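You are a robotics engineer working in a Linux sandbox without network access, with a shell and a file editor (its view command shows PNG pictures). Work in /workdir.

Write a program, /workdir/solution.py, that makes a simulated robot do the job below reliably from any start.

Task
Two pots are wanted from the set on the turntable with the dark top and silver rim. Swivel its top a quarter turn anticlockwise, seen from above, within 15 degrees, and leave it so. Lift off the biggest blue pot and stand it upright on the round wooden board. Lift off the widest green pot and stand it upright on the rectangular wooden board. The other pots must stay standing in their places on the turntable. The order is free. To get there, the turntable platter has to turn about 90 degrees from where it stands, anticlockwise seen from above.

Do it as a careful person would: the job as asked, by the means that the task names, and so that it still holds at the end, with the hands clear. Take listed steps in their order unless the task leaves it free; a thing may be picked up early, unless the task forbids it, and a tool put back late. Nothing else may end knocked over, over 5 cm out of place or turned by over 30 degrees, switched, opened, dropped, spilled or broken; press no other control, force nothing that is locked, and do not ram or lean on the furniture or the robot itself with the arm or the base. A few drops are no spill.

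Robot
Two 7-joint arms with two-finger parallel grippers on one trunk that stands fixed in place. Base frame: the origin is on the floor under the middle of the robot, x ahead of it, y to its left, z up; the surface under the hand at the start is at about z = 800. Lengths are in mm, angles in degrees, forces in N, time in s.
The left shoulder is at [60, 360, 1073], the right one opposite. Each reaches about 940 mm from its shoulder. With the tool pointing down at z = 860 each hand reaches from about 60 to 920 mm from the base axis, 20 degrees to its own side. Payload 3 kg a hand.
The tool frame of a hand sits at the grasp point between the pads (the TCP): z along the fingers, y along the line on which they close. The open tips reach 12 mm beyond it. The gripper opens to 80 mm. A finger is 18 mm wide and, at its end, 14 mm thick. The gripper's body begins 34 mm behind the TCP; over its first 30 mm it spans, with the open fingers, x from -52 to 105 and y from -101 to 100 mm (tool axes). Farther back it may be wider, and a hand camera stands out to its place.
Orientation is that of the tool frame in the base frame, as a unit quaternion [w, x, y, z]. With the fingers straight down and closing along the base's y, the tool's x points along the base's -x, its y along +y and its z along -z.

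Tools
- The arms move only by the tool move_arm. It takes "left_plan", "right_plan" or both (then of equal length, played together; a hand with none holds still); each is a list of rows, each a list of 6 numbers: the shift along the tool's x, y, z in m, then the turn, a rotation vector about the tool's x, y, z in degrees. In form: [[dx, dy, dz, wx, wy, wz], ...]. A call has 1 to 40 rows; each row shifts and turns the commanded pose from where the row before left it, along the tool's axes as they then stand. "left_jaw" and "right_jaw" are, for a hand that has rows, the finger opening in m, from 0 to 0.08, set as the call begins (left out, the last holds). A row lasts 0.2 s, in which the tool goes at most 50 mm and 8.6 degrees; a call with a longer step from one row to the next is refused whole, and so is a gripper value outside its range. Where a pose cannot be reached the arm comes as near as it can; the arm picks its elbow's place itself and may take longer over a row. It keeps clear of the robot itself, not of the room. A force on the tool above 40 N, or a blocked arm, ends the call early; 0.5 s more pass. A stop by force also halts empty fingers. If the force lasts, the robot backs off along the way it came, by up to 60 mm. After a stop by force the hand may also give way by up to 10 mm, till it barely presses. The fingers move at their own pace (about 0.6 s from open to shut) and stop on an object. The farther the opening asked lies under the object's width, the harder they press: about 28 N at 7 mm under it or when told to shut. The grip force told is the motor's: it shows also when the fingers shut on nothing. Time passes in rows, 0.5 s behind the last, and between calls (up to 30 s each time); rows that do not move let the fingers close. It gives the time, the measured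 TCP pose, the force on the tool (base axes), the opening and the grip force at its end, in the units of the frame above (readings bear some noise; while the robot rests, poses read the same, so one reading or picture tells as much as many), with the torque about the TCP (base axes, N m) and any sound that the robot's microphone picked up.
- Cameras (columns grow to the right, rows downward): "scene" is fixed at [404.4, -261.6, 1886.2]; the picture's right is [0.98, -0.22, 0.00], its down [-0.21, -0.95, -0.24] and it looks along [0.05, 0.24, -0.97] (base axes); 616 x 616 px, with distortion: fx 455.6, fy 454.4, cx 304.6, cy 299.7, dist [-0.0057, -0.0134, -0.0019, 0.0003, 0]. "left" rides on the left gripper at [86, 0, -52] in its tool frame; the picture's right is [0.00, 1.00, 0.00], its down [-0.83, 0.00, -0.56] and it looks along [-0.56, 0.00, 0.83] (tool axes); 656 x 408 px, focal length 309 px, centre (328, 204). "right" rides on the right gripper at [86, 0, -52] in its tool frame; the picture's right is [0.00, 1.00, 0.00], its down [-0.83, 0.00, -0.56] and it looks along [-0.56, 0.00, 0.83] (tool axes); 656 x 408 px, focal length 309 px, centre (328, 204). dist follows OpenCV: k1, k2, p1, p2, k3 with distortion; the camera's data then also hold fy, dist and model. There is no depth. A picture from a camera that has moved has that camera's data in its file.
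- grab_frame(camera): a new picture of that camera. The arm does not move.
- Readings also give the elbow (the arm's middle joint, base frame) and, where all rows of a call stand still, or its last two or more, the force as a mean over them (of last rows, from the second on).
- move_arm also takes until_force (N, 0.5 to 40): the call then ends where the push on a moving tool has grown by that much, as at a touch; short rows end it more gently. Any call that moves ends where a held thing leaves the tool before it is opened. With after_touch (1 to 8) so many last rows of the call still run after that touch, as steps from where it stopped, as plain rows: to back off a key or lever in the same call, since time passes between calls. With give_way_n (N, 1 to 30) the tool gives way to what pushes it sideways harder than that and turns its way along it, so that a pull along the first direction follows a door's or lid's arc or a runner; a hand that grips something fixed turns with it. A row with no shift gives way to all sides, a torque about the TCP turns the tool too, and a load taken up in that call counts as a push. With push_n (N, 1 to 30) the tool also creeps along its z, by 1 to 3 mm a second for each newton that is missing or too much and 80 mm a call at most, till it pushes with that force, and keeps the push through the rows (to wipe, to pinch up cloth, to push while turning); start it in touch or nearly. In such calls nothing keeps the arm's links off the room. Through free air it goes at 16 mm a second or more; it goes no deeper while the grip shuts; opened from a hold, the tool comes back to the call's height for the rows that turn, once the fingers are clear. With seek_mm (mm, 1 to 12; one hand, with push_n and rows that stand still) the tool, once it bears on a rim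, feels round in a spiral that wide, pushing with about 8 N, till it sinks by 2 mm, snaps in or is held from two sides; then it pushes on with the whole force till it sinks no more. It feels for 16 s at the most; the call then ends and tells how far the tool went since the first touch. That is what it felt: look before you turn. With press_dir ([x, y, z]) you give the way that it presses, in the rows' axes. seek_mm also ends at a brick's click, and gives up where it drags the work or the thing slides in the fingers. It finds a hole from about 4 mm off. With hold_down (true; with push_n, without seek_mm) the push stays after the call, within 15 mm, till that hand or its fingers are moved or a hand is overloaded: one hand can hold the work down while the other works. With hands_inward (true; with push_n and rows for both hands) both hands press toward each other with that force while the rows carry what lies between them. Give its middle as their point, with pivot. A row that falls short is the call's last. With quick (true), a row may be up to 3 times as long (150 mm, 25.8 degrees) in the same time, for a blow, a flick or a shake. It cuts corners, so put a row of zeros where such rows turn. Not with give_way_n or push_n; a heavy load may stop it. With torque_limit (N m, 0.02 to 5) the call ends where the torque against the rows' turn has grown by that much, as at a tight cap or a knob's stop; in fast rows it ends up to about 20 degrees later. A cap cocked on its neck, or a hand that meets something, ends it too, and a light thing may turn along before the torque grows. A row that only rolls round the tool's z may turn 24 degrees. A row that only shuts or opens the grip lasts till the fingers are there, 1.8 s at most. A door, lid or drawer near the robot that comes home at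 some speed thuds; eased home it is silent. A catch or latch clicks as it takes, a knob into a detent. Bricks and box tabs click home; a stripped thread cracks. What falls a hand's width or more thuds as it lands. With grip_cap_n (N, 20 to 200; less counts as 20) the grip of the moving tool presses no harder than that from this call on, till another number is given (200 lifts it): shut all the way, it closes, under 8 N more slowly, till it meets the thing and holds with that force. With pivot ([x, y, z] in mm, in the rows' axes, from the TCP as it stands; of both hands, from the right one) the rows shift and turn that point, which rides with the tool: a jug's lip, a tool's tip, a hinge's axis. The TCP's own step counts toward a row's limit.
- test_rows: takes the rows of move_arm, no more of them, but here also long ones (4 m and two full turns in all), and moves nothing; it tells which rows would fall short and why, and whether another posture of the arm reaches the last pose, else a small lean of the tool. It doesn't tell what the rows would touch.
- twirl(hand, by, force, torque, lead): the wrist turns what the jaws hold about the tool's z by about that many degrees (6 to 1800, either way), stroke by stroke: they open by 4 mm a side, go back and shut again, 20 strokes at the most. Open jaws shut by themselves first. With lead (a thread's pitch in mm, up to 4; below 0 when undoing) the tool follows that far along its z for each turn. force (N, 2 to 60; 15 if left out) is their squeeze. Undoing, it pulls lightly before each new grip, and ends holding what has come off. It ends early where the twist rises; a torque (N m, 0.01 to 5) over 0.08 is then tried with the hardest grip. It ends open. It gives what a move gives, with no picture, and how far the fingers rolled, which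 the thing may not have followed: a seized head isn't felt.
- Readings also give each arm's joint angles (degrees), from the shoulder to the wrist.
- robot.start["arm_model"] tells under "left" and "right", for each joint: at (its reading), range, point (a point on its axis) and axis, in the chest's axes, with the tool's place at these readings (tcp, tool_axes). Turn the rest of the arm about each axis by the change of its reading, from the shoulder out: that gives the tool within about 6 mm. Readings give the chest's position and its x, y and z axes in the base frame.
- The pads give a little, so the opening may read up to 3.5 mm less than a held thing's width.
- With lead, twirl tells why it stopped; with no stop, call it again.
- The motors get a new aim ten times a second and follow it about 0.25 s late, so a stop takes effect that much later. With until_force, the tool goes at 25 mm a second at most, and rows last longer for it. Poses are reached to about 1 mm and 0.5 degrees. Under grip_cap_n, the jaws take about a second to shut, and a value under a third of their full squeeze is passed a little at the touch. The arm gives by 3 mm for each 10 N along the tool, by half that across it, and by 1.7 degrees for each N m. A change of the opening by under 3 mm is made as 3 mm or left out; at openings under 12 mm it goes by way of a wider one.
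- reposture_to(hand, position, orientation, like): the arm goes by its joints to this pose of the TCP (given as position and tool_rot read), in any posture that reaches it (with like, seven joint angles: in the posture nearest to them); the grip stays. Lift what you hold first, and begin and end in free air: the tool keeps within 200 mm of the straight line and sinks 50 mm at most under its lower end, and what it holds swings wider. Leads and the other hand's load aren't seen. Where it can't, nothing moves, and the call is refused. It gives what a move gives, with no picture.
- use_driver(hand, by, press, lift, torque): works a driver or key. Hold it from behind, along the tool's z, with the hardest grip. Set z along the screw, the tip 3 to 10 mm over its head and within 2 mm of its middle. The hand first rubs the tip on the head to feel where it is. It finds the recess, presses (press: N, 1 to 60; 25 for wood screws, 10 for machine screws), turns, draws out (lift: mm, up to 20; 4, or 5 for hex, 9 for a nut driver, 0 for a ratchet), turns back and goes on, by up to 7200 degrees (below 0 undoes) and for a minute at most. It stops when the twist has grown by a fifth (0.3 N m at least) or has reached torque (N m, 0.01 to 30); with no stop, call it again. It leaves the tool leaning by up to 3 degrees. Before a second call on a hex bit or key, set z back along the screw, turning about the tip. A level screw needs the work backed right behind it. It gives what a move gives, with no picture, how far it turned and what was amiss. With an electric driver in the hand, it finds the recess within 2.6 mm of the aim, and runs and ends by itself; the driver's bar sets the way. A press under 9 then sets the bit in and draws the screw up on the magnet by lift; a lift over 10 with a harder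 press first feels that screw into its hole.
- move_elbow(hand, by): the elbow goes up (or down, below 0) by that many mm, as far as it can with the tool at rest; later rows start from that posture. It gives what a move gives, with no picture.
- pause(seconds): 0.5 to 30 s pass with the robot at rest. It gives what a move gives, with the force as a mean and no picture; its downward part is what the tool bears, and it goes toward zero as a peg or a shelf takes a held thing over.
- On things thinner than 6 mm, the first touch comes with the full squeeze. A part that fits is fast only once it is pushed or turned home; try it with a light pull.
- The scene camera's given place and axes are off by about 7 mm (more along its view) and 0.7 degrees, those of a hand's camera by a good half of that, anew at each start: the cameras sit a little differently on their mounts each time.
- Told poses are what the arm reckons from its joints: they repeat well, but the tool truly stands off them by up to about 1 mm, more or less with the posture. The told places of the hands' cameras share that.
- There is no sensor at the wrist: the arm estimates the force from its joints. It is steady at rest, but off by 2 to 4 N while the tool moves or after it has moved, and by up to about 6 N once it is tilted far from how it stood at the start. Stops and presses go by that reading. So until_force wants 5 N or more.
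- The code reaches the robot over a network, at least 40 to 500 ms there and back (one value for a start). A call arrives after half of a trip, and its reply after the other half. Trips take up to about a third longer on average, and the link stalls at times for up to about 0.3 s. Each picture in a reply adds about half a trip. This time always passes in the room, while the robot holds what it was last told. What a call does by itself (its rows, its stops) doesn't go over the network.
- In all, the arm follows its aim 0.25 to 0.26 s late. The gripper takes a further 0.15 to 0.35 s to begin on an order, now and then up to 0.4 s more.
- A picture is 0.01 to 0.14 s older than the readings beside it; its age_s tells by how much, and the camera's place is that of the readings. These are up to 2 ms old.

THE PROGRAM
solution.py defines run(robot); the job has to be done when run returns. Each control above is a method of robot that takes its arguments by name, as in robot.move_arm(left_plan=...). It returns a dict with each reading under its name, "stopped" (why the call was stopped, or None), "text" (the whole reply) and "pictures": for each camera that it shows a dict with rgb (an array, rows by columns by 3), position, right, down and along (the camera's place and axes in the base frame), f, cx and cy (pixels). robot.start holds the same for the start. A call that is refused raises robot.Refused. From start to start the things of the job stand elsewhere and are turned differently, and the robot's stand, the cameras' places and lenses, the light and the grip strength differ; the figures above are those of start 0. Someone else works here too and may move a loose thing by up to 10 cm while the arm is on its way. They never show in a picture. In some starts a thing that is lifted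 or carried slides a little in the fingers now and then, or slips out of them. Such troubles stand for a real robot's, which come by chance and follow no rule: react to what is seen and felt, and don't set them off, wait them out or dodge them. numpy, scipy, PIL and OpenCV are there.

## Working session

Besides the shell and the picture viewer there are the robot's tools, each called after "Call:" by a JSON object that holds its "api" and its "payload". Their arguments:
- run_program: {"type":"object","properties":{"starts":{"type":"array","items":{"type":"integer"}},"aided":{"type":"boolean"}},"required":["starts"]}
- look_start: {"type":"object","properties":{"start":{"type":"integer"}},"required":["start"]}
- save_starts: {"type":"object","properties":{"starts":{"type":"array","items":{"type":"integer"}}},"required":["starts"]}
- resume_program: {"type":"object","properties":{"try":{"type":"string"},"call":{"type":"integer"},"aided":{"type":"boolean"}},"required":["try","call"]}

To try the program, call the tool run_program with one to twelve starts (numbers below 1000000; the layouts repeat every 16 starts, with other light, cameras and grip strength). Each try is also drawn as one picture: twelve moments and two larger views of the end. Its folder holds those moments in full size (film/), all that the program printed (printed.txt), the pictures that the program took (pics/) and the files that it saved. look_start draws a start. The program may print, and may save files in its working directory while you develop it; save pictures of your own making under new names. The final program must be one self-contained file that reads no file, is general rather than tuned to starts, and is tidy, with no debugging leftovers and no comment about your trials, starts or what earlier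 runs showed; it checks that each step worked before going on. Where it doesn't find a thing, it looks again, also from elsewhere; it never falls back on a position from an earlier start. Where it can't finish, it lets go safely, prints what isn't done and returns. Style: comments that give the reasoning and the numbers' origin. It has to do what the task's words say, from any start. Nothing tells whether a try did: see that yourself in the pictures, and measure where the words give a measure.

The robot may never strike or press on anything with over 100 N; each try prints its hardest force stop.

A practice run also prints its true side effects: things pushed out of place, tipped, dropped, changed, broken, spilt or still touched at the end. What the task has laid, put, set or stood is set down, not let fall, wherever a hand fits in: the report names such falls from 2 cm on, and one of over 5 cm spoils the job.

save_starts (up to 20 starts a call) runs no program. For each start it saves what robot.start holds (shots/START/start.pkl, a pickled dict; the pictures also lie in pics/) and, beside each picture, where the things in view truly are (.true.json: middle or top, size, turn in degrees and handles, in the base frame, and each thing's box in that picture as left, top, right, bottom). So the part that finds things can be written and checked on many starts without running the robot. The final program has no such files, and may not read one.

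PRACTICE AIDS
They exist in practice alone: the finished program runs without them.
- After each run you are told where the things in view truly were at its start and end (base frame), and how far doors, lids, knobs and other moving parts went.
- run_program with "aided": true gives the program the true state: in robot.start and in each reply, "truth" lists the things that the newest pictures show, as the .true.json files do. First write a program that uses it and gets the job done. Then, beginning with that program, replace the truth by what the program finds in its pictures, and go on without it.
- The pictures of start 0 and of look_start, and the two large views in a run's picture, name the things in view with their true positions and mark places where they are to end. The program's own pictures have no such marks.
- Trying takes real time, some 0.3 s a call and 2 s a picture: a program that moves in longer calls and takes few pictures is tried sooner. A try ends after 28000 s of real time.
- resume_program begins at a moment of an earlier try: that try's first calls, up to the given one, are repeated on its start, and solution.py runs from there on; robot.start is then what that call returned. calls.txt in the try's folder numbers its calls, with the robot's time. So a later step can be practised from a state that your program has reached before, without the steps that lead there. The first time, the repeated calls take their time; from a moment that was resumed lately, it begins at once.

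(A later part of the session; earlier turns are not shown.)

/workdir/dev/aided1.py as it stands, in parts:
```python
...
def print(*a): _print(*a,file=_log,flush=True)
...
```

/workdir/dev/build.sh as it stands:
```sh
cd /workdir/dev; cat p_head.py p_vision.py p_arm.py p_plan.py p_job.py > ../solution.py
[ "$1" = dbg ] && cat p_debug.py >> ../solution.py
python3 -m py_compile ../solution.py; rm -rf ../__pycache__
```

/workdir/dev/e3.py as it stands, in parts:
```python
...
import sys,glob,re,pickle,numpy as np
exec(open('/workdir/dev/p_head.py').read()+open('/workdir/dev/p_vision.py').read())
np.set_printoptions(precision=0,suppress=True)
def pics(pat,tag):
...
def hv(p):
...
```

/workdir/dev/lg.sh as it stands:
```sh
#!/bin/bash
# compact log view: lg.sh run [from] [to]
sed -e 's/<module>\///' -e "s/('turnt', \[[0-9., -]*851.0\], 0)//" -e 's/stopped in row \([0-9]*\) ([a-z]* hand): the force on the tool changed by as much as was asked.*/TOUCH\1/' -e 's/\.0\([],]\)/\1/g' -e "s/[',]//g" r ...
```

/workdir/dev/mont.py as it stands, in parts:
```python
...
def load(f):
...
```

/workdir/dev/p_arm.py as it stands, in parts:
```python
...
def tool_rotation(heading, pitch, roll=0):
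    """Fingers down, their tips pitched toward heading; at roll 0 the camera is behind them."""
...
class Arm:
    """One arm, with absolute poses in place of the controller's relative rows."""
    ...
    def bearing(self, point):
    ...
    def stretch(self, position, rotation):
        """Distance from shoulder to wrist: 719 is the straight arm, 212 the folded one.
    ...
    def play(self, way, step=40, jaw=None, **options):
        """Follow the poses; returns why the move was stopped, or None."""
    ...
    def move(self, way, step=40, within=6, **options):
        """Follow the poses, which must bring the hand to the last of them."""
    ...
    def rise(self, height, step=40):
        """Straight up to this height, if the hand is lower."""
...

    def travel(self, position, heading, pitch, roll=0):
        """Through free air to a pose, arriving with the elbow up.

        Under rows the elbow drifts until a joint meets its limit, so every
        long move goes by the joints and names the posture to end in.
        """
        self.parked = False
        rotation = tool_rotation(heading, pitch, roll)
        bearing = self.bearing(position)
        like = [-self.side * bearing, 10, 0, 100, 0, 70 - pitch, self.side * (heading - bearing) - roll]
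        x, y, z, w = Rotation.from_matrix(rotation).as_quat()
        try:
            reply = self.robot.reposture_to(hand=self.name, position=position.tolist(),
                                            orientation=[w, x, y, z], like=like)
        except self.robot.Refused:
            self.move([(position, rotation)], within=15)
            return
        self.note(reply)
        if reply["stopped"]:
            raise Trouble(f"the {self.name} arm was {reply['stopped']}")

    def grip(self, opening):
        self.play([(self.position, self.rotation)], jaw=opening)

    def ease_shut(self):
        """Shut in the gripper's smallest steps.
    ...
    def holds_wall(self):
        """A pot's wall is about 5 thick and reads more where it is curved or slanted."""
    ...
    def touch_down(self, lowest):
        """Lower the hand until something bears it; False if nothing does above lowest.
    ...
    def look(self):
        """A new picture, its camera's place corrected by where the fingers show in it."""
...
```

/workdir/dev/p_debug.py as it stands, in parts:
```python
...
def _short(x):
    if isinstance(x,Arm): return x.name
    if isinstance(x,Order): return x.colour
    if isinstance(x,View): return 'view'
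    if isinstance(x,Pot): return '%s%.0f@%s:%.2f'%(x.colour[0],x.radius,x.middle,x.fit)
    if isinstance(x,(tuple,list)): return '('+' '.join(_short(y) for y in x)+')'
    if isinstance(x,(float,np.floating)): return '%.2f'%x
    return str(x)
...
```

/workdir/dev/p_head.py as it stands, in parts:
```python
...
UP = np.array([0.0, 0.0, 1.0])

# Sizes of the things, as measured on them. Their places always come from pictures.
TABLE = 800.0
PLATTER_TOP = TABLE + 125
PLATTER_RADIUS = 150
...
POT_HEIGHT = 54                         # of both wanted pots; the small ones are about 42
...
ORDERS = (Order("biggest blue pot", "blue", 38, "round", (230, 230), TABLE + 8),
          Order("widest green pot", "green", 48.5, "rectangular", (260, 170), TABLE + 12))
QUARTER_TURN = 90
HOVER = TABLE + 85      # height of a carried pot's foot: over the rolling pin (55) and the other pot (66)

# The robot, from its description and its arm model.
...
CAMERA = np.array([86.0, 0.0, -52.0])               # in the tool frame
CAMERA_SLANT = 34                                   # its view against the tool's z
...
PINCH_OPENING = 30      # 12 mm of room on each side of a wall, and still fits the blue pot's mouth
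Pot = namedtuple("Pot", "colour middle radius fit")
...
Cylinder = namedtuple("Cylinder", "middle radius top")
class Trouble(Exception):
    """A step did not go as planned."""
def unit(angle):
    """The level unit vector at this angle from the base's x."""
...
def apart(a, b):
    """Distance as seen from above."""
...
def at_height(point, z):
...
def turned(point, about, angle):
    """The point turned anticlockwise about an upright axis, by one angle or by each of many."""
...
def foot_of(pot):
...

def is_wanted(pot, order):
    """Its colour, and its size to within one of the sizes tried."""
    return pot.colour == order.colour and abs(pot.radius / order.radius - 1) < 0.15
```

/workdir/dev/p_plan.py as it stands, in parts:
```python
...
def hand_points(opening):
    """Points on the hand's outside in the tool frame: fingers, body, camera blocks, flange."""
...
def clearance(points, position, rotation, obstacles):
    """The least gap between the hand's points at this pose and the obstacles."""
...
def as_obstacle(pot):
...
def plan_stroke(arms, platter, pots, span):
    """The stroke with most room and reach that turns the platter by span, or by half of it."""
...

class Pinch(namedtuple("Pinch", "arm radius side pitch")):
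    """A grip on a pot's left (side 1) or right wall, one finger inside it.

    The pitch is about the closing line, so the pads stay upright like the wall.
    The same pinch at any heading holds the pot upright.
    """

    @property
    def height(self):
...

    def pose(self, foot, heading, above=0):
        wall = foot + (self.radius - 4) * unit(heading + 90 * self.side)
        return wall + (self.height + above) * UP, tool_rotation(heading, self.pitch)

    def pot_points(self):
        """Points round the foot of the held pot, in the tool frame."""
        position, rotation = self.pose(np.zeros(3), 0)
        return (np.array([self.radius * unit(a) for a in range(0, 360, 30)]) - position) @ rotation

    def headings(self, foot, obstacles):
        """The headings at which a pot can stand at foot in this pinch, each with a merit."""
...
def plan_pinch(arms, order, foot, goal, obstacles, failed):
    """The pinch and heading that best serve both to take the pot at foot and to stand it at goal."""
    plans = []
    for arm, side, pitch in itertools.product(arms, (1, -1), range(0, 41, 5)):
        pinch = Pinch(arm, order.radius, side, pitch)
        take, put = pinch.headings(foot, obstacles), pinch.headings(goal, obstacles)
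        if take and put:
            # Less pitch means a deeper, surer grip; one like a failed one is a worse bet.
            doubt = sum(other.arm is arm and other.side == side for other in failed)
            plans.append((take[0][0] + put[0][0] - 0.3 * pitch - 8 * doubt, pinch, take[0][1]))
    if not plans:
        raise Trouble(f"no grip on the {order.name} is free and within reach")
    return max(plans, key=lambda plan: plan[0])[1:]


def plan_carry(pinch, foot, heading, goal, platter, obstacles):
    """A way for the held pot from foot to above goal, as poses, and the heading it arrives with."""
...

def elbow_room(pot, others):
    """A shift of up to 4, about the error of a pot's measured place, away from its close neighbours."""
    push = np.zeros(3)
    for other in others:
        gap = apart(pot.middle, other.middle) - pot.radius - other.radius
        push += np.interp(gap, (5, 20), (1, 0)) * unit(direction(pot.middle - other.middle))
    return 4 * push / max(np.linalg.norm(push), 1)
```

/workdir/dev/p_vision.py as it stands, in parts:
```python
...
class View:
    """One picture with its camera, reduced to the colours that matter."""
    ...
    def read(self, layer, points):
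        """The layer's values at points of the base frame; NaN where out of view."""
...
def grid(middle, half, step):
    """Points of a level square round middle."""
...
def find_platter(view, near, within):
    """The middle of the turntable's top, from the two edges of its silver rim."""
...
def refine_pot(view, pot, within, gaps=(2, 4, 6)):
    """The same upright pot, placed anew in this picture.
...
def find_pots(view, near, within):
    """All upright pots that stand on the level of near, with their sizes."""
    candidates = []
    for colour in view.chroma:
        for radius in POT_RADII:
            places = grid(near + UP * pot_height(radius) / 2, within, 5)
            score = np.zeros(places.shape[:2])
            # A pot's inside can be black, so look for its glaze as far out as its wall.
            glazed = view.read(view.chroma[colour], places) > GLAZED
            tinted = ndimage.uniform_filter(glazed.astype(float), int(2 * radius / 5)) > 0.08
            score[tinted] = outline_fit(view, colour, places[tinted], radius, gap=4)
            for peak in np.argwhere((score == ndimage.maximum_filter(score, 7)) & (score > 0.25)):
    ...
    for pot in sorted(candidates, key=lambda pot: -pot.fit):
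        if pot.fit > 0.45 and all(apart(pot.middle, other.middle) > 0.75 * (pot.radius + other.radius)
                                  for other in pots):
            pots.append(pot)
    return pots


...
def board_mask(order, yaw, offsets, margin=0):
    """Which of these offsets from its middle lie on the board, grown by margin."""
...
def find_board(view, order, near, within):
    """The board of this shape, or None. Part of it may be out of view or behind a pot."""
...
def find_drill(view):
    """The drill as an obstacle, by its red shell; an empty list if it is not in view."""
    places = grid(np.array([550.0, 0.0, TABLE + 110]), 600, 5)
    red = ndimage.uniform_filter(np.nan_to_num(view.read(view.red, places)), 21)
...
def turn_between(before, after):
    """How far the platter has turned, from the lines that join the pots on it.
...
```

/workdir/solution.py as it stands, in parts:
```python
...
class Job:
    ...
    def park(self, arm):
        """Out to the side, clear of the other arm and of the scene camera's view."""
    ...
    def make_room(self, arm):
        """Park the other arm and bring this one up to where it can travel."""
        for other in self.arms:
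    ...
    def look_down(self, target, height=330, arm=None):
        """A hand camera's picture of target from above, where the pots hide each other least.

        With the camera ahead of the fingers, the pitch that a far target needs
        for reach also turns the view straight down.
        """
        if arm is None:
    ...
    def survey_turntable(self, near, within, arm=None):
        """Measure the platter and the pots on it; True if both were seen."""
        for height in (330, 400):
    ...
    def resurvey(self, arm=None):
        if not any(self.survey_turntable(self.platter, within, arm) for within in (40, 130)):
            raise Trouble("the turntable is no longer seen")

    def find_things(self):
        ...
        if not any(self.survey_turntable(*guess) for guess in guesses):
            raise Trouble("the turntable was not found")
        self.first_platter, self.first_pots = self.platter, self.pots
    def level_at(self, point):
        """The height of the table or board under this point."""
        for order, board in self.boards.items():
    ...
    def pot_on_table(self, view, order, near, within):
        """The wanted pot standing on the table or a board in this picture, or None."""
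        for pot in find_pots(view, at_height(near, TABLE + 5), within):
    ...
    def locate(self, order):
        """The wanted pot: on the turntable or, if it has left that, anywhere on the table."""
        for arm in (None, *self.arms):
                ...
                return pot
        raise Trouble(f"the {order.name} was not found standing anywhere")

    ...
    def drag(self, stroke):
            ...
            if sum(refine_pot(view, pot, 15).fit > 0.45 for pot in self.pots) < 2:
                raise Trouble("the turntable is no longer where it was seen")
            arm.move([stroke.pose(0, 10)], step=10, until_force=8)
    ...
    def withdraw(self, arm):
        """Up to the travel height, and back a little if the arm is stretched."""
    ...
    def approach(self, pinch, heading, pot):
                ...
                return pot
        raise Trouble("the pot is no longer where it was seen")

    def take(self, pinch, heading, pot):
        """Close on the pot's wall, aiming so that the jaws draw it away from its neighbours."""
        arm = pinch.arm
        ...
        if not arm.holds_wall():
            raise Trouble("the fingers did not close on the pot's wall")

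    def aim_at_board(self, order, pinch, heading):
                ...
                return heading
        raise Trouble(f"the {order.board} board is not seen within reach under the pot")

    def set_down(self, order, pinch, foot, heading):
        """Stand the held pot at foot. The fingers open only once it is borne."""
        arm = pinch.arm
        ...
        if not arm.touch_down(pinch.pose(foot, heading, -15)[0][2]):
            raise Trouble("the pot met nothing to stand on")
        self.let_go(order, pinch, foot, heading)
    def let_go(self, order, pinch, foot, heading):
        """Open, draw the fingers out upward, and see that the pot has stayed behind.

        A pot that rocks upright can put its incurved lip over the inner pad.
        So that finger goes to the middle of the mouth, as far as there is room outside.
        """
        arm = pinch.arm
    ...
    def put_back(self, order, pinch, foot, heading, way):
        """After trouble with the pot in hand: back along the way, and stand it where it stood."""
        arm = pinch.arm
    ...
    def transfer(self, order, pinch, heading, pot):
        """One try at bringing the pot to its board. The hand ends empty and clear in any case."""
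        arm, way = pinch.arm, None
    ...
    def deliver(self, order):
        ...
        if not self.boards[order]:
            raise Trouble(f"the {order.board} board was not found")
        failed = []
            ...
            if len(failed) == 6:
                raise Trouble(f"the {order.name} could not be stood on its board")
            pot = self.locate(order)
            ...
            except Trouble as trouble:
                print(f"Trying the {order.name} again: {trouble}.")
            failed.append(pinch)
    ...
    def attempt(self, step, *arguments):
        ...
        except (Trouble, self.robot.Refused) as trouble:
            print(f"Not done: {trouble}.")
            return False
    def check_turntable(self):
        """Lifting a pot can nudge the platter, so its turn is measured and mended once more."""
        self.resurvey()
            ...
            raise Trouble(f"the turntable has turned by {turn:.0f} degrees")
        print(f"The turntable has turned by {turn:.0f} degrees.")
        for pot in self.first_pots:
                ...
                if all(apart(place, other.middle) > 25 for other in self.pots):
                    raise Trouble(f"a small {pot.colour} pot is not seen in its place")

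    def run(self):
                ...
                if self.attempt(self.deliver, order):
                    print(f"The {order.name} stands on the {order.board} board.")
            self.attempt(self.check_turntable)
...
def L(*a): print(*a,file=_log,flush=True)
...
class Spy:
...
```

```bash
cd /workdir
cp solution.py dev/sol_013_dbg.py; python3 dev/sm.py '013*' | cut -c1-170; python3 - <<'E'
import glob,re,numpy as np
# joint extremes and grip drift over the runs
Q=[];
for f in glob.glob('/workdir/runs/01[23]*/log.txt'):
    ws=[]
    for l in open(f):
        m=re.search(r'^(\d+) \S+ (\S+) ([lr]) .* w (\S+) q \[(.*?)\]',l)
        if m:
            Q.append([int(x) for x in m.group(5).split(',')])
            if 2<float(m.group(4))<14: ws.append(m.group(4))
    print(f.split('/')[3],sorted(set(ws)),end='; ')
Q=np.array(Q); print(); print(Q.min(0),Q.max(0))
import pickle; s=pickle.load(open('/workdir/shots/0/start.pkl','rb')); print([j['range'] for j in s['arm_model']['left']['joints']] if 'joints' in s['arm_model']['left'] else s['arm_model']['left'].keys())
E
```

```text
013_start19 T0.00 (right [879.   0. 925.] 164 90.00 20) |drag 0.54 0.30 0.20 0.76 0.75 0.51 T88.50 
    ((left 38 1 5) 5.48) 782 30:0.83 780 29:0.75 w5.6 |let_go 0.90 
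    ((left 48.50 1 20) 0.27) 851 73:0.83 850 74:0.74 w6.2 |let_go 0.87 T87.50 T87.50
013_start20 T0.00 (right [833.  -6. 925.] 164 90.00 20) |drag 0.69 0.31 0.24 0.86 0.65 0.73 T90.50 
    ((left 38 -1 0) -26.84) 727 28:0.93 726 27:0.83 w6.1 |let_go 0.98 
    ((right 48.50 1 25) 60.50) 794 73:0.94 794 73:0.94 w9.0 |let_go 0.92 T90.00 T90.00
013_start21 T0.00 (right [879.  -2. 925.] 156 90.00 20) |drag 0.30 0.41 0.40 0.75 0.54 0.57 T89.50 
    ((left 38 1 0) 35.06) 777 27:0.88 777 26:0.79 w5.0 |let_go 0.90 
    ((left 48.50 1 20) -10.01) 846 74:0.79 846 75:0.77 w5.5 |let_go 0.86 T89.50 T89.50
013_start25 T0.00 (right [830. -48. 925.] 164 90.00 20) |drag 0.30 0.57 0.28 0.83 0.70 0.66 T90.00 
    ((left 38 -1 0) -39.88) 726 -24:0.94 727 -22:0.83 w6.2 |let_go 0.94 
    ((right 48.50 1 15) 47.65) 793 21:0.94 792 22:0.92 w7.4 |let_go 0.95 T93.50 T93.50
013_start26 T0.00 (right [829.   3. 925.] 148 90.00 12) |drag 0.38 0.45 0.51 0.68 0.35 0.50 T90.50 
    ((left 38 1 0) -26.53) 727 28:0.85 727 29:0.71 w6.5 |let_go 0.81 
    ((left 48.50 1 15) -7.84) 847 106:0.95 845 106:0.80 w6.3 |let_go 0.91 T91.00 T91.00
013_start27 T0.00 (right [832.  49. 925.] 172 90.00 20) |drag 0.60 0.22 0.56 0.77 0.70 0.75 T90.00 
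    ((left 38 1 0) -23.23) 726 79:0.91 726 80:0.82 w6.3 |let_go 0.97 
    ((left 48.50 1 20) -15.88) 860 137:0.90 859 138:0.89 w7.0 |let_go 0.99 T91.00 T91.00
013_start30 T0.00 (right [883.  -2. 925.] 164 90.00 20) |drag 0.52 0.26 0.31 0.75 0.76 0.64 T91.50 
    ((left 38 1 5) 4.83) 775 22:0.93 776 24:0.87 w5.8 |let_go 0.97 
    ((left 48.50 1 20) -9.95) 847 71:0.77 847 72:0.76 w5.8 |let_go 0.82 T90.50 T90.50
013_start39 T0.00 (right [879.  47. 925.] 156 90.00 28) |drag 0.52 0.34 0.17 0.72 0.59 0.37 T89.50 
    ((left 38 1 0) 8.47) 777 79:0.93 777 80:0.87 w5.2 |let_go 0.99 
    ((left 48.50 1 15) -6.65) 851 126:0.84 854 125:0.80 w5.9 |let_go 0.87 T87.00 T87.00
013_start26 ['5.9', '6.1', '6.3', '6.5']; 013_start21 ['5.0', '5.5', '5.8']; 013_start20 ['6.1', '8.6', '9.0']; 013_start30 ['5.4', '5.8']; 013_start39 ['5.2', '5.9']; 012_start29 ['5.3', '5.6', '6.2', '6.5']; 012_start17 ['6.2', '8.4']; 012_start24 ['6.4', '8.4']; 012_start28 ['6.2', '9.2']; 012_start18 ['5.5', '5.8', '6.4']; 013_start25 ['6.2', '7.3', '7.4']; 012_start16 ['6.1', '6.4', '6.7']; 013_start19 ['5.6', '6.2']; 013_start27 ['6.3', '6.6', '7.0']; 
[ -40  -35  -93   54  -16  -24 -181] [164  59  32 160  55  98  61]
dict_keys(['at', 'range', 'point', 'axis', 'slides', 'tcp', 'tool_axes'])
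```

View /workdir/runs/013_start39/film.png

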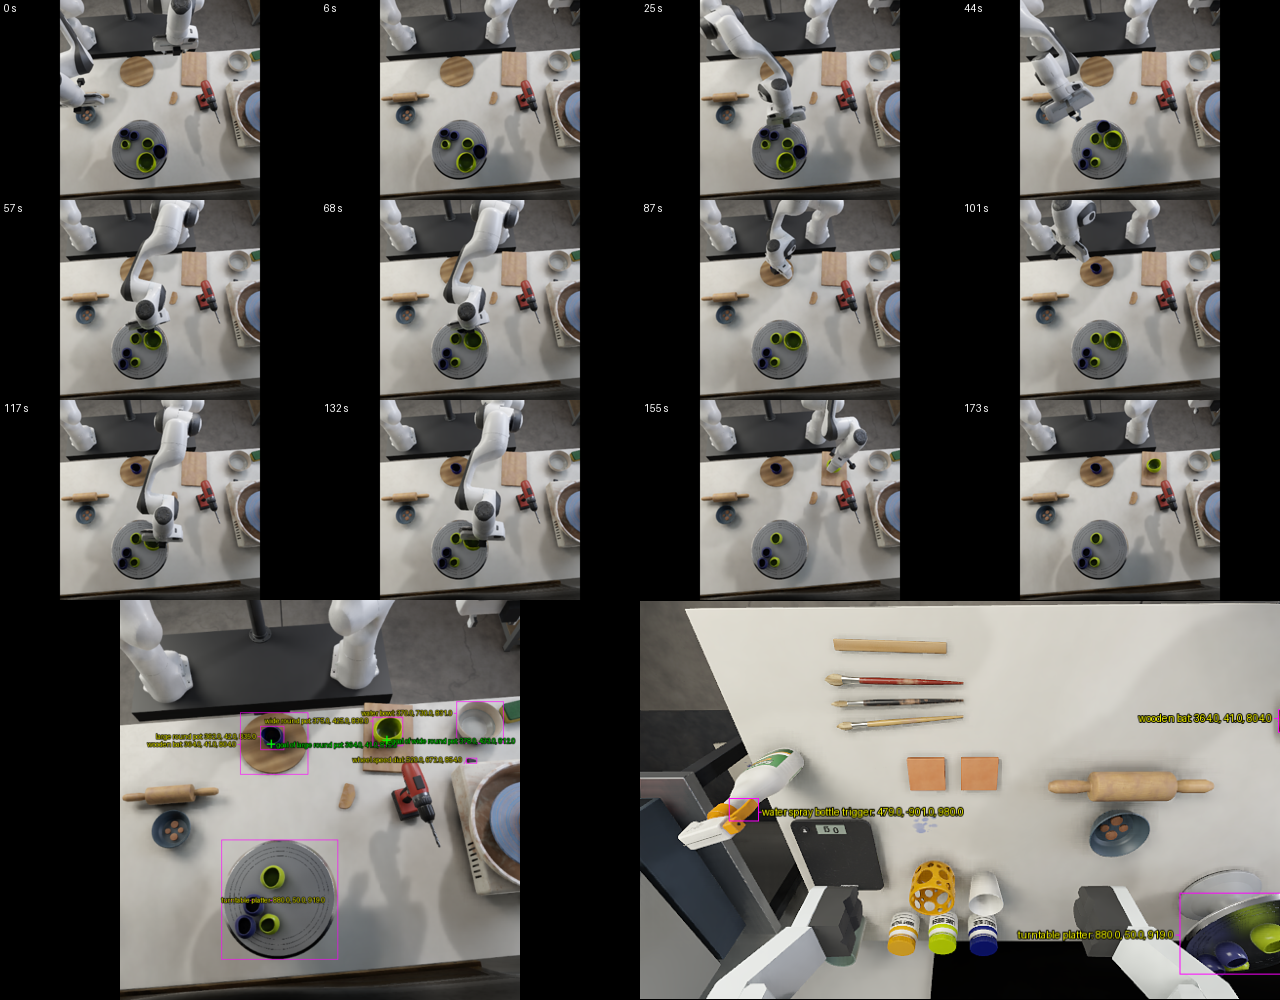

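```bash
cd /workdir; python3 - <<'E'
import glob,re,numpy as np,pickle
s=pickle.load(open('/workdir/shots/0/start.pkl','rb')); print(s['arm_model']['left']['range'])
for f in sorted(glob.glob('/workdir/runs/01[23]*/log.txt')):
    n=0
    for l in open(f):
        m=re.search(r'^(\d+) \S+ (\S+) ([lr]) .* w (\S+) q \[(.*?)\]',l)
        if m:
            q=[int(x) for x in m.group(5).split(',')]
            if (abs(q[0])>90 or abs(q[2])>50 or q[5]<-10) and n<3: print(f.split('/')[3],l[:150].strip()); n+=1
E
cat > /tmp/t.py <<'E'
import sys; sys.path.insert(0,'/workdir/dev')
from e3 import *
rng=np.random.default_rng(0); T=[];F=[]
for d in sorted(glob.glob('runs/01[23]*')):
    d=d.split('/')[-1]
    _,_,_,p,_=next(pics(d,'survey')); v=hv(p)
    m=re.findall(r'find_platter \S+ \(\[(.*?)\]',open('runs/'+d+'/log.txt').read())[1]; pl=np.array([float(x) for x in m.split()])
    pots=find_pots(v,pl,150); v=hv(next(pics(d,'drag'))[3])
    sc=lambda off:np.sort([refine_pot(v,q._replace(middle=q.middle+off),12).fit for q in pots])[::-1]
    T.append(sc(0*UP)[:3])
    for k in range(6): F.append(sc(rng.uniform(40,100)*unit(rng.uniform(0,360)))[:3])
T=np.array(T);F=np.array(F); np.set_printoptions(precision=2)
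for k in (1,2,3): print(k,np.sort(T[:,:k].mean(1))[:4],np.percentile(F[:,:k].mean(1),[50,80,90,100]))
E
python3 /tmp/t.py
```

```text
[[-164.0, 164.0], [-99.0, 99.0], [-164.0, 164.0], [6.0, 174.0], [-164.0, 164.0], [-33.0, 179.0], [-209.0, 119.0]]
012_start29 74 153.2 <module>/deliver/transfer r [268.5, 234.3, 931.6] F [0.7, -2.0, -2.9] w 6.5 q [75, 21, 3, 131, 36, -13, -27]
012_start29 76 154.9 deliver/transfer/aim_at_board r [274.5, 227.3, 931.8] F [0.5, 0.2, -2.5] w 6.5 q [71, 20, 6, 132, 34, -15, -26]
012_start29 77 156.5 deliver/transfer/set_down r [275.8, 225.6, 881.6] F [-0.1, -0.6, -1.0] w 6.5 q [65, 28, 12, 131, 29, -22, -23]
1 [0.68 0.68 0.68 0.72] [0.38 0.53 0.67 0.85]
2 [0.59 0.62 0.65 0.66] [0.32 0.44 0.5  0.6 ]
3 [0.56 0.59 0.61 0.61] [0.29 0.37 0.41 0.53]
```

```bash
cd /workdir; dev/lg.sh 012_start29 56 92 | grep "q \[" | cut -c1-140
```

```text
56 120.2 transfer/approach/travel r [777.2 -35.7 1100.2] F [1 -1.2 -1] w 80.0 q [10 27 16 91 15 25 -33]  
57 122.0 deliver/transfer/approach r [806.4 -7.3 1038.1] F [-0.8 -1.9 -0.2] w 29.4 q [14 38 14 83 13 22 -32]  
59 124.3 deliver/transfer/approach r [858.6 34.7 1012.3] F [-0.6 -0.6 -0.1] w 29.4 q [19 56 11 56 9 31 -28]  
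62 128.2 deliver/transfer/take r [858.4 34.4 970.2] F [1 -2.1 1.2] w 29.4 q [19 59 12 57 9 27 -29]  
63 129.2 deliver/transfer/take r [858.1 34.4 969.3] F [0.6 -1.4 2.1] w 29.4 q [19 59 12 57 9 27 -29]  
72 142.7 take/ease_shut/grip r [857.8 34.5 968.9] F [0.4 -0.6 -1.1] w 6.2 q [19 59 12 57 9 28 -29]  
73 145.1 deliver/transfer r [858.1 34 1035.5] F [1.4 -0.4 -2.1] w 6.5 q [19 54 11 55 8 33 -27]  
74 153.2 deliver/transfer r [268.5 234.3 931.6] F [0.7 -2 -2.9] w 6.5 q [75 21 3 131 36 -13 -27]  
76 154.9 deliver/transfer/aim_at_board r [274.5 227.3 931.8] F [0.5 0.2 -2.5] w 6.5 q [71 20 6 132 34 -15 -26]  
77 156.5 deliver/transfer/set_down r [275.8 225.6 881.6] F [-0.1 -0.6 -1] w 6.5 q [65 28 12 131 29 -22 -23]  
78 160.9 transfer/set_down/touch_down r [275.1 225.3 859.8] F [0.9 -2.5 -3.8] w 6.5 q [63 31 13 131 27 -24 -23] TOUCH18
79 162.5 transfer/set_down/touch_down r [275.4 224.8 859.5] F [1.3 -0.2 -1.5] w 6.5 q [63 31 13 131 27 -24 -22] TOUCH3
80 163.7 set_down/let_go/grip r [275.4 224.8 859.5] F [1.4 -0.1 -1.2] w 15.5 q [63 31 13 131 27 -24 -22]  
81 165.5 set_down/let_go/grip r [275.4 224.8 859.6] F [1.4 0 -1.2] w 64.8 q [63 31 13 131 27 -24 -22]  
82 168.1 transfer/set_down/let_go r [274.9 224.8 929.4] F [0.2 -0.1 -1.8] w 64.8 q [71 20 6 133 34 -15 -26]  
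84 170.5 deliver/transfer/rise r [274.6 225.1 979.5] F [0 -1.5 -0.4] w 64.8 q [91 14 -15 133 38 -7 -27]  
85 172.3 deliver/transfer/withdraw r [275.3 225.4 1099.9] F [0.3 -0.3 -1.6] w 64.8 q [164 9 -93 131 20 10 -9]  
86 179.1 make_room/park/travel r [330.1 -600 1249.8] F [1.2 0.5 -1.4] w 64.8 q [-40 -35 -1 126 -1 89 -41]  
87 183.3 on_board/look_down/travel l [466.9 118.6 1148.2] F [1.2 2.2 4.1] w 44.3 q [50 -16 -18 124 -5 72 -176]  
88 184.7 on_board/look_down/grip l [466.8 118.7 1148.3] F [1.2 2.4 4.1] w 80.0 q [50 -16 -18 124 -5 72 -176]  
90 188.0 survey_turntable/look_down/travel l [723.4 -38.5 1155.8] F [-1.7 1 3.1] w 80.0 q [24 20 7 101 -9 7 -174]  
92 192.7 park/travel l [329.6 600.1 1249.9] F [1.4 1.9 1.2] w 80.0 q [-40 -35 -1 125 -1 89 -41]  
```

```bash
cd /workdir; cat > dev/p_job.py <<'E'
# ---------------------------------------------------------------- the job

class Job:
    """What is known of the table, and the steps that work on it."""

    def __init__(self, robot):
        self.robot = robot
        self.arms = [Arm(robot, "left"), Arm(robot, "right")]
        self.platter, self.pots = None, []      # the turntable's top and the pots on it, as last seen
        self.first_platter, self.first_pots = None, []      # the same before the turn
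        self.drill = []
        self.boards = {}        # by order
        self.placed = {}        # the wanted pots that were seen standing on their boards

    def obstacles(self):
        return (self.drill + [as_obstacle(pot) for pot in [*self.pots, *self.placed.values()]]
                + [Cylinder(self.platter, PLATTER_RADIUS, PLATTER_TOP)])

    def make_room(self, arm):
        """Park the other arm and bring this one up to where it can travel."""
        for other in self.arms:
            if other is not arm:
                other.park()
        arm.rise(CRUISE)

    # -- looking

    def look_down(self, target, height=330, arm=None):
        """A hand camera's picture of target from above, where the pots hide each other least.

        From 330 up the platter fills two thirds of the picture. With the camera ahead of
        the fingers, the pitch that a far target needs for reach also steepens the view.
        """
        if arm is None:     # the nearer one, rather the one that is out already
            arm = min(self.arms, key=lambda arm: apart(arm.shoulder, target) + 100 * arm.parked)
        self.make_room(arm)
        heading = arm.bearing(target)
        pitch = np.interp(apart(arm.shoulder, target), (350, 850, 1000), (0, 48, 62))
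        height = max(height, CRUISE + 100 - target[2])
        camera = target + height * (UP - np.tan(np.radians(pitch - CAMERA_SLANT)) * unit(heading))
        arm.travel(camera - tool_rotation(heading, pitch, 180) @ CAMERA, heading, pitch, 180)
        if arm.opening < 75:
            arm.grip(80)
        return arm.look()

    def views(self):
        """Pictures to search in: the scene camera's, then the hands' of each quarter of the table."""
        for arm in self.arms:
            arm.park()
        yield View(self.robot.grab_frame(camera="scene")["pictures"]["scene"])
        for offset in itertools.product((-180, 180), (250, -250), (0,)):
            yield self.look_down(WORKPLACE + offset, 450)

    def survey_turntable(self, near, within, arm=None):
        """Measure the platter and the pots on it; True if both were seen."""
        for height in (330, 400):
            view = self.look_down(at_height(near, PLATTER_TOP), height, arm)
            platter, fit = find_platter(view, near, within)
            pots = [pot for pot in find_pots(view, platter, PLATTER_RADIUS)
                    if apart(pot.middle, platter) < PLATTER_RADIUS]
            if fit > FAIR_FIT and len(pots) >= 3:
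                self.platter, self.pots = platter, pots
                return True
        return False

    def resurvey(self, arm=None):
        if not any(self.survey_turntable(self.platter, within, arm) for within in (40, STRAY)):
            raise Trouble("the turntable is no longer seen")

    def find_turntable(self):
        self.drill = next(filter(None, map(find_drill, self.views())), [])
        for view in self.views():
            # A far camera's tilt on its mount shifts what it sees by a few centimetres.
            if self.survey_turntable(find_platter(view, WORKPLACE, WORK_RADIUS)[0], 60):
                self.first_platter, self.first_pots = self.platter, self.pots
                return
        raise Trouble("the turntable was not found")

    def search_board(self, order):
        for view in self.views():
            board = find_board(view, order, WORKPLACE, WORK_RADIUS)
            if board:
                self.boards[order] = board
                return
        raise Trouble(f"the {order.board} board was not found")

    def level_at(self, point):
        """The height of the table or board under this point."""
        for order, board in self.boards.items():
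            if board_mask(order, board.yaw, point - board.middle):
                return order.board_top
        return TABLE

    def pot_on_table(self, view, order, near, within):
        """The wanted pot standing on the table or a board in this picture, or None."""
        for pot in find_pots(view, at_height(near, TABLE + 5), within):
            # What stands on the platter would be misjudged as a larger pot farther down.
            sight = pot.middle - view.origin
            passing = view.origin + sight * (PLATTER_TOP + 25 - view.origin[2]) / sight[2]
            if is_wanted(pot, order) and apart(passing, self.platter) > PLATTER_RADIUS - 10:
                foot = at_height(pot.middle, self.level_at(pot.middle))
                return refine_pot(view, standing(order, foot), 12)
        return None

    def locate(self, order):
        """The wanted pot: on the turntable or, if it has left that, anywhere on the table."""
        for arm in (None, *self.arms):
            self.resurvey(arm)
            pot = max((pot for pot in self.pots if is_wanted(pot, order)),
                      key=lambda pot: pot.radius, default=None)
            if pot:
                self.pots = [other for other in self.pots if other is not pot]
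                return standing(order, foot_of(pot))
        for view in self.views():
            pot = self.pot_on_table(view, order, WORKPLACE, WORK_RADIUS)
            if pot:
                pot = self.pot_on_table(self.look_down(pot.middle), order, pot.middle, STRAY)
            if pot:
                return pot
        raise Trouble(f"the {order.name} was not found standing anywhere")

    def on_board(self, order):
        """Look whether the pot stands on its board, with all of its width inside the edge."""
        self.placed.pop(order, None)
        for height in (330, 450):
            board = self.boards[order]
            view = self.look_down(board.middle, height)
            board = self.boards[order] = find_board(view, order, board.middle, STRAY) or board
            pot = self.pot_on_table(view, order, board.middle, STRAY)
            if pot and board_mask(order, board.yaw, pot.middle - board.middle, -order.radius):
                self.placed[order] = pot
                return True
        return False

    # -- the turn

    def drag(self, stroke):
        """Press the shut fingertips on the platter and take it along the stroke."""
        arm = stroke.arm
        self.make_room(arm)
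        position, heading = stroke.pose(0)[0], stroke.heading(0)
        arm.travel(at_height(position - 80 * unit(heading), CRUISE), heading, stroke.pitch)
        try:
            arm.move([stroke.pose(0, 70)], jaw=0)
            # From so low the pots hide each other, so the three clearest vouch for the place.
            view = arm.look()
            if np.mean(sorted(refine_pot(view, pot, 12).fit for pot in self.pots)[-3:]) < FAIR_FIT:
                raise Trouble("the turntable is no longer where it was seen")
            arm.move([stroke.pose(0, 10)], step=10, until_force=8)
            if not arm.touch_down(position[2] - 8) or arm.position[2] > position[2] + 6:
                raise Trouble("the fingertips did not meet the platter's top")
            above = arm.position[2] - position[2]
            # Rows of 3 degrees are too slow to set the pots sliding. A push of 8 N is
            # well over the force estimate's error, and far from tipping the stand.
            angles = np.linspace(0, stroke.span, int(abs(stroke.span) / 3) + 2)[1:]
            arm.play([stroke.pose(angle, above) for angle in angles],
                     push_n=8, press_dir=(-arm.rotation.T @ UP).tolist())
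        finally:
            arm.rise(PLATTER_TOP + 90)
            arm.withdraw()

    def swivel(self):
        """Drag the platter until the pots show the quarter turn, within half of its tolerance."""
        for _ in range(5):
            missing = TURN - turn_between(self.first_pots, self.pots)
            if abs(missing) <= TURN_TOLERANCE / 2:
                return
            try:
                self.drag(plan_stroke(self.arms, self.platter, self.pots, missing))
            except Trouble as trouble:
                print(f"Trying the turn again: {trouble}.")
            self.resurvey()

    # -- the pots

    def approach(self, pinch, heading, pot):
        """Bring the open fingers just over the pot's wall; returns the pot as seen on the way."""
        arm = pinch.arm
        self.make_room(arm)
        position, rotation = pinch.pose(foot_of(pot), heading)
        # From 90 back along the fingers the pot is in the middle of the picture.
        vantage = position - 90 * rotation[:, 2]
        arm.travel(at_height(vantage - 40 * unit(heading), CRUISE), heading, pinch.pitch)
        arm.move([(vantage, rotation)], jaw=PINCH_OPENING)
        pot = refine_pot(arm.look(), pot, 21)
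        if pot.fit > FAIR_FIT:
            # At 42 above the grip the tips are still 10 over the rim. A last look
            # from there tells whether someone has moved the pot meanwhile.
            arm.move([pinch.pose(foot_of(pot), heading, 42)], step=20, within=2)
            again = refine_pot(arm.look(), pot, 21)
            if again.fit > FAIR_FIT and apart(again.middle, pot.middle) < 9:
                return pot
        raise Trouble("the pot is no longer where it was seen")

    def take(self, pinch, heading, pot):
        """Close on the pot's wall, aiming so that the jaws draw it away from its neighbours."""
        arm = pinch.arm
        arm.move([pinch.pose(foot_of(pot), heading)], step=4, within=3, until_force=8)
        arm.play([pinch.pose(foot_of(pot) + shift_away(pot, self.pots), heading)], step=2)
        arm.ease_shut()
        if not arm.holds_wall():
            raise Trouble("the fingers did not close on the pot's wall")

    def aim_at_board(self, pinch, heading):
        """Centre the held pot over its board as it lies now; returns the heading for that."""
        arm, order = pinch.arm, pinch.order
        for _ in range(4):
            if not arm.holds_wall():
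                raise Trouble("the pot has slipped out of the fingers")
            expected = self.boards[order].middle
            board = find_board(arm.look(), order, expected, STRAY)
            if board is None:
                arm.rise(arm.position[2] + 80)      # for a wider view
                continue
            self.boards[order] = board
            options = [option for _, option in pinch.headings(board.middle, self.obstacles())]
            if not options:
                break
            heading = min(options, key=lambda option: abs(option - heading))
            foot = at_height(board.middle, arm.position[2] - pinch.height)
            arm.move([pinch.pose(foot, heading)], step=25)
            # A board that lay far off was seen only in part, and is measured again.
            if apart(board.middle, expected) < 35:
                return heading
        raise Trouble(f"the {order.board} board is not seen within reach under the pot")

    def set_down(self, pinch, foot, heading):
        """Stand the held pot at foot. The fingers open only once it is borne."""
        arm = pinch.arm
        # The pot may have slid or tilted in the fingers, so feel from 25 above to 15 below.
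        arm.move([pinch.pose(foot, heading, 25)], step=15)
        if not arm.touch_down(foot[2] + pinch.height - 15):
            raise Trouble("the pot met nothing to stand on")
        self.let_go(pinch, foot, heading)

    def let_go(self, pinch, foot, heading):
        """Open, draw the fingers out upward, and see that the pot has stayed behind.

        A pot that rocks upright can put its incurved lip over the inner pad. So that
        finger goes toward the middle of the mouth, as far as there is room for the outer one.
        """
        arm = pinch.arm
        low, rotation = arm.position, arm.rotation
        openings = [opening for opening in np.linspace(PINCH_OPENING, 2 * pinch.order.radius - 32, 4)
                    if clearance(hand_points(opening), low, rotation, self.obstacles()) > 2]
        arm.grip(PINCH_OPENING / 2)     # lets it settle between the fingers
        arm.grip(max(openings, default=PINCH_OPENING))
        for _ in range(2):
            arm.rise(arm.position[2] + 70, step=8)
            if refine_pot(arm.look(), standing(pinch.order, foot), 24).fit > FAIR_FIT:
                return
            # If it hangs on the finger, standing it down and moving inward unhooks it.
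            arm.touch_down(low[2])
            arm.play([(arm.position - 8 * pinch.outward(heading), rotation)], step=2)
            arm.touch_down(low[2])

    def put_back(self, pinch, foot, heading, way):
        """After trouble with the pot in hand: back along the way, and stand it where it stood."""
        arm = pinch.arm
        try:
            if apart(arm.position, way[0][0]) > 20:
                nearest = np.argmin([np.linalg.norm(position - arm.position) for position, _ in way])
                arm.rise(way[nearest][0][2])
                arm.move(way[nearest::-1], step=20)
            self.set_down(pinch, foot, heading)
        except Trouble:
            if arm.holds_wall():
                arm.touch_down(TABLE + 20)
            arm.grip(PINCH_OPENING)

    def transfer(self, pinch, heading, pot):
        """One try at bringing the pot to its board. The hand ends empty and clear in any case."""
        arm, way = pinch.arm, None
        try:
            pot = self.approach(pinch, heading, pot)
            way, arrival = plan_carry(pinch, foot_of(pot), heading, self.boards[pinch.order].middle,
                                      self.platter, self.obstacles())
            self.take(pinch, heading, pot)
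            arm.move(way[:1], step=12)      # gently from among its neighbours
            arm.move(way[1:], step=30)
            arrival = self.aim_at_board(pinch, arrival)
            self.set_down(pinch, self.boards[pinch.order].middle, arrival)
        except Trouble:
            if way and arm.holds_wall():
                self.put_back(pinch, foot_of(pot), heading, way)
            else:
                arm.grip(PINCH_OPENING)
            raise
        finally:
            arm.rise(arm.position[2] + 50, step=10)
            arm.withdraw()

    def deliver(self, order):
        """Bring the pot to its board, anew from wherever it is until it is seen standing there."""
        failed = []
        for _ in range(6):
            self.search_board(order)
            pot = self.locate(order)
            pinch, heading = plan_pinch(self.arms, order, foot_of(pot), self.boards[order].middle,
                                        self.obstacles(), failed)
            try:
                self.transfer(pinch, heading, pot)
            except Trouble as trouble:
                print(f"Trying the {order.name} again: {trouble}.")
            if self.on_board(order):
                return
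            failed.append(pinch)
        raise Trouble(f"the {order.name} could not be stood on its board")

    # -- the whole

    def check_pot(self, order):
        if not self.on_board(order):
            self.deliver(order)
        print(f"The {order.name} stands on the {order.board} board.")

    def check_turntable(self):
        """Lifting a pot can nudge the platter, so its turn is measured and mended once more."""
        self.resurvey()
        self.swivel()
        turn = turn_between(self.first_pots, self.pots)
        if abs(turn - TURN) > TURN_TOLERANCE - 3:   # 3 is what the pots' pattern can be off by
            raise Trouble(f"the turntable has turned by {turn:.0f} degrees instead of {TURN}")
        print(f"The turntable has turned by {turn:.0f} degrees.")
        for pot in self.first_pots:
            place = self.platter + turned(pot.middle, self.first_platter, turn) - self.first_platter
            if not (any(is_wanted(pot, order) for order in ORDERS)
                    or any(apart(place, other.middle) < pot.radius for other in self.pots)):
                raise Trouble(f"a small {pot.colour} pot is not seen in its place")

    def attempt(self, step, *arguments):
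        """Run a step. Trouble in it is told, and does not keep the other steps from running."""
        try:
            step(*arguments)
            return True
        except (Trouble, self.robot.Refused) as trouble:
            print(f"Not done: {trouble}.")
            return False

    def run(self):
        if self.attempt(self.find_turntable):
            # The turn comes first, while all the pots' pattern is there to measure it by.
            self.attempt(self.swivel)
            delivered = [order for order in ORDERS if self.attempt(self.deliver, order)]
            # Everything must still hold once the rest is done.
            for order in delivered:
                self.attempt(self.check_pot, order)
            self.attempt(self.check_turntable)
        for arm in self.arms:
            self.attempt(arm.park)


def run(robot):
    Job(robot).run()
E
python3 - <<'E'
p='dev/p_head.py'; s=open(p).read()
s=s.replace('''QUARTER_TURN = 90
HOVER = TABLE + 85      # height of a carried pot's foot: over the rolling pin (55) and the other pot (66)
''','''TURN, TURN_TOLERANCE = 90, 15

WORKPLACE = np.array([600.0, 0.0, TABLE])   # the middle of what the arms can reach on the table
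WORK_RADIUS = 550
STRAY = 140             # how far from its last place a thing is sought: 100 if moved, 40 of error
FAIR_FIT = 0.45         # share of an outline that must match; a wrong place gets about a third
HOVER = TABLE + 85      # of a carried pot's foot: over the rolling pin (55) and a pot on a board (66)
CRUISE = TABLE + 300    # of the TCP in free travel: with 50 of sag it still clears pots and drill
''')
s=s.replace('''def is_wanted''','''def standing(order, foot):
    """The wanted pot as it would stand at foot."""
    return Pot(order.colour, foot + POT_HEIGHT / 2 * UP, order.radius, 0)


def is_wanted''')
open(p,'w').write(s)

p='dev/p_vision.py'; s=open(p).read()
s=s.replace('''        if pot.fit > 0.45 and all(apart(pot.middle, other.middle) > 0.75 * (pot.radius + other.radius)
                                  for other in pots):
''','''        if pot.fit > FAIR_FIT and all(
                apart(pot.middle, other.middle) > 0.75 * (pot.radius + other.radius) for other in pots):
''').replace("places = grid(np.array([550.0, 0.0, TABLE + 110]), 600, 5)","places = grid(WORKPLACE + 110 * UP, WORK_RADIUS, 5)     # half way up its shell")
open(p,'w').write(s)

p='dev/p_arm.py'; s=open(p).read()
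s=s.replace('''    def travel(self''','''    def withdraw(self):
        """Up to the travel height, and back a little if the arm is too stretched for that."""
        back = 80 if self.stretch(self.position, self.rotation) > 620 else 0
        goal = self.position - back * unit(self.bearing(self.position))
        self.play([(at_height(goal, max(goal[2], CRUISE)), self.rotation)])

    def travel(self''')
s=s.replace('''    def grip(self, opening):''','''    def park(self):
        """Out to the side, clear of the other arm and of the scene camera's view."""
        if not self.parked:
            self.rise(CRUISE)
            self.travel(self.shoulder + [270, 240 * self.side, 177], 0, 0)
            self.parked = True

    def grip(self, opening):''')
open(p,'w').write(s)

p='dev/p_plan.py'; s=open(p).read()
s=s.replace('"arm radius side pitch"','"arm order side pitch"').replace('Pinch(arm, order.radius, side, pitch)','Pinch(arm, order, side, pitch)')
s=s.replace('''    def pose(self, foot, heading, above=0):
        wall = foot + (self.radius - 4) * unit(heading + 90 * self.side)
''','''    def outward(self, heading):
        return unit(heading + 90 * self.side)

    def pose(self, foot, heading, above=0):
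        wall = foot + (self.order.radius - 4) * self.outward(heading)   # half way through the wall
''').replace("(np.array([self.radius * unit(a) for a in range(0, 360, 30)]) - position) @ rotation","(self.order.radius * np.array([unit(a) for a in range(0, 360, 30)]) - position) @ rotation").replace('def elbow_room','def shift_away')
open(p,'w').write(s)

p='dev/p_debug.py'; s=open(p).read()
s=s.replace("if isinstance(x,Order): return x.colour","if isinstance(x,Order): return x.colour")
open(p,'w').write(s)
E
bash dev/build.sh dbg; python3 -m pyflakes solution.py 2>&1 | head
cat > /tmp/t.py <<'E'
# false pots on the table; drill/board/platter search on all scene pictures
import sys,time; sys.path.insert(0,'/workdir/dev')
from e3 import *
exec(open('/workdir/dev/p_arm.py').read()+open('/workdir/dev/p_plan.py').read()+open('/workdir/dev/p_job.py').read())
for d,n,c,p,t in pics('0[01][7823]*','scene'):
    if n>3: continue
    v=View(p); j=Job.__new__(Job); j.boards={}; t0=time.time()
    j.platter,f=find_platter(v,WORKPLACE,WORK_RADIUS)
    B=[find_board(v,o,WORKPLACE,WORK_RADIUS) for o in ORDERS]; dr=find_drill(v)
    print(d,j.platter[:2],'%.2f'%f,[(b.middle[:2],'%.2f'%b.fit) if b else None for b in B],(dr[0].middle-j.platter)[:2] if dr else None,[j.pot_on_table(v,o,WORKPLACE,WORK_RADIUS) for o in ORDERS])
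E
python3 /tmp/t.py | sed 's/array//g; s/[(),.] */ /g'
```

```text
python3.13: No module named pyflakes
007_start15 [ 956 -103 ] 0 73 [  [ 416  -368 ]  '0 95'    [396  216 ]  '0 96' ] [-276 398 ] [None None]
008_start22 [832 14 ] 0 73 [  [ 332  -112 ]  '0 97'    [328  228 ]  '0 96' ] [-267 391 ] [None None]
008_start23 [874 48 ] 0 77 [  [360  40 ]  '0 98'    [376  428 ]  '0 96' ] [-274 382 ] [None None]
008_start24 [827 0 ] 0 85 [  [328  -16 ]  '0 98'    [316  300 ]  '0 97' ] [-257 390 ] [None None]
008_start28 [846 38 ] 0 72 [  [ 316  -112 ]  '0 96'    [340  328 ]  '0 96' ] [-266 402 ] [None None]
008_start29 [827 -90 ] 0 84 [  [ 312  -132 ]  '0 97'    [308  216 ]  '0 97' ] [-262 380 ] [None None]
008_start31 [ 939 -100 ] 0 76 [  [ 416  -360 ]  '0 96'    [400  212 ]  '0 97' ] [-274 385 ] [None None]
012_start16 [882 6 ] 0 82 [  [ 352  -176 ]  '0 95'    [348  168 ]  '0 97' ] [-267 389 ] [None None]
012_start17 [819 -59 ] 0 77 [  [ 292  -236 ]  '0 96'    [268  212 ]  '0 97' ] [-269 389 ] [None None]
012_start18 [880 6 ] 0 74 [  [ 380  -196 ]  '0 97'    [368  200 ]  '0 97' ] [-280 384 ] [None None]
012_start24 [827 0 ] 0 85 [  [328  -16 ]  '0 98'    [316  300 ]  '0 97' ] [-257 390 ] [None None]
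012_start28 [846 38 ] 0 72 [  [ 316  -112 ]  '0 96'    [340  328 ]  '0 96' ] [-266 402 ] [None None]
012_start29 [827 -90 ] 0 84 [  [ 312  -132 ]  '0 97'    [308  216 ]  '0 97' ] [-262 380 ] [None None]
013_start19 [887 1 ] 0 78 [  [ 352  -104 ]  '0 97'    [396  168 ]  '0 98' ] [-272 399 ] [None None]
013_start20 [828 19 ] 0 71 [  [ 312  -220 ]  '0 98'    [288  168 ]  '0 97' ] [-253 391 ] [None None]
013_start21 [903 -9 ] 0 71 [  [ 356  -188 ]  '0 95'    [364  104 ]  '0 96' ] [-298 379 ] [None None]
013_start26 [823 -8 ] 0 71 [  [ 300  -212 ]  '0 96'    [352  200 ]  '0 97' ] [-263 398 ] [None None]
013_start27 [823 47 ] 0 77 [  [ 300  -156 ]  '0 96'    [316  168 ]  '0 97' ] [-278 388 ] [None None]
013_start30 [884 9 ] 0 72 [  [ 388  -128 ]  '0 97'    [360  216 ]  '0 97' ] [-284 391 ] [None None]
```

```bash
cd /workdir; python3 - <<'E'
import pickle
keys={n:tuple(round(x) for x in pickle.load(open(f'/workdir/shots/{n}/start.pkl','rb'))['left_position']) for n in range(16)}
open('/workdir/dev/p_fault.py','w').write('''

# FAULT INJECTION (test only)
KEYS=%r
PLAN=FAULTS
_Job=Job
class FJob(_Job):
    def __init__(s,r):
        super().__init__(r); k=tuple(round(x) for x in r.start['left_position'])
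        s.f=dict(PLAN.get([n for n in KEYS if KEYS[n]==k][0],{})); L('FAULTS',s.f); print('faults',s.f)
        for a in s.arms:
            def mv(way,step=40,a=a,orig=a.move,**o):
                f=s.f.get(s.cur) if hasattr(s,'cur') else None
                if f and f[0]=='slip' and a.holds_wall() and ((f[1]<0 and step==12) or (f[1]>=0 and step==30)):
                    del s.f[s.cur]
                    orig([(a.position-f[1]*UP,a.rotation)] if f[1]<0 else way[:f[1]+1],step)
                    L('DROP'); a.grip(f[2]); a.grip(0); raise Trouble('injected slip')
                return orig(way,step,**o)
            a.move=mv
    def deliver(s,o): s.cur=o.colour; return super().deliver(o)
    def search_board(s,o):
        super().search_board(o); f=s.f.get(o.colour)
        if f and f[0]=='board': del s.f[o.colour]; s.boards[o]=s.boards[o]._replace(middle=s.boards[o].middle+[f[1],f[2],0])
    def locate(s,o):
        p=super().locate(o); f=s.f.get(o.colour)
        if f and f[0]=='pot': del s.f[o.colour]; p=p._replace(middle=p.middle+[f[1],f[2],0])
        return p
    def aim_at_board(s,p,h):
        f=s.f.get(s.cur)
        if f and f[0]=='back': del s.f[s.cur]; raise Trouble('injected')
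        return super().aim_at_board(p,h)
def run(robot):
    FJob(Spy(robot)).run()
'''%keys)
assert len(set(keys.values()))==16
E
cat > dev/fault.sh <<'E'
cd /workdir; bash dev/build.sh dbg; echo "FAULTS=$1" >> solution.py; cat dev/p_fault.py >> solution.py
E
bash dev/fault.sh "{0:{'blue':('slip',5,30),'green':('board',70,70)}, 3:{'blue':('board',70,-70),'green':('slip',6,60)}, 9:{'blue':('slip',-35,30),'green':('back',)}, 10:{'blue':('pot',30,45),'green':('slip',0,60)}, 11:{'blue':('slip',0,30),'green':('slip',-40,60)}}"
```

```text
(no output)
```

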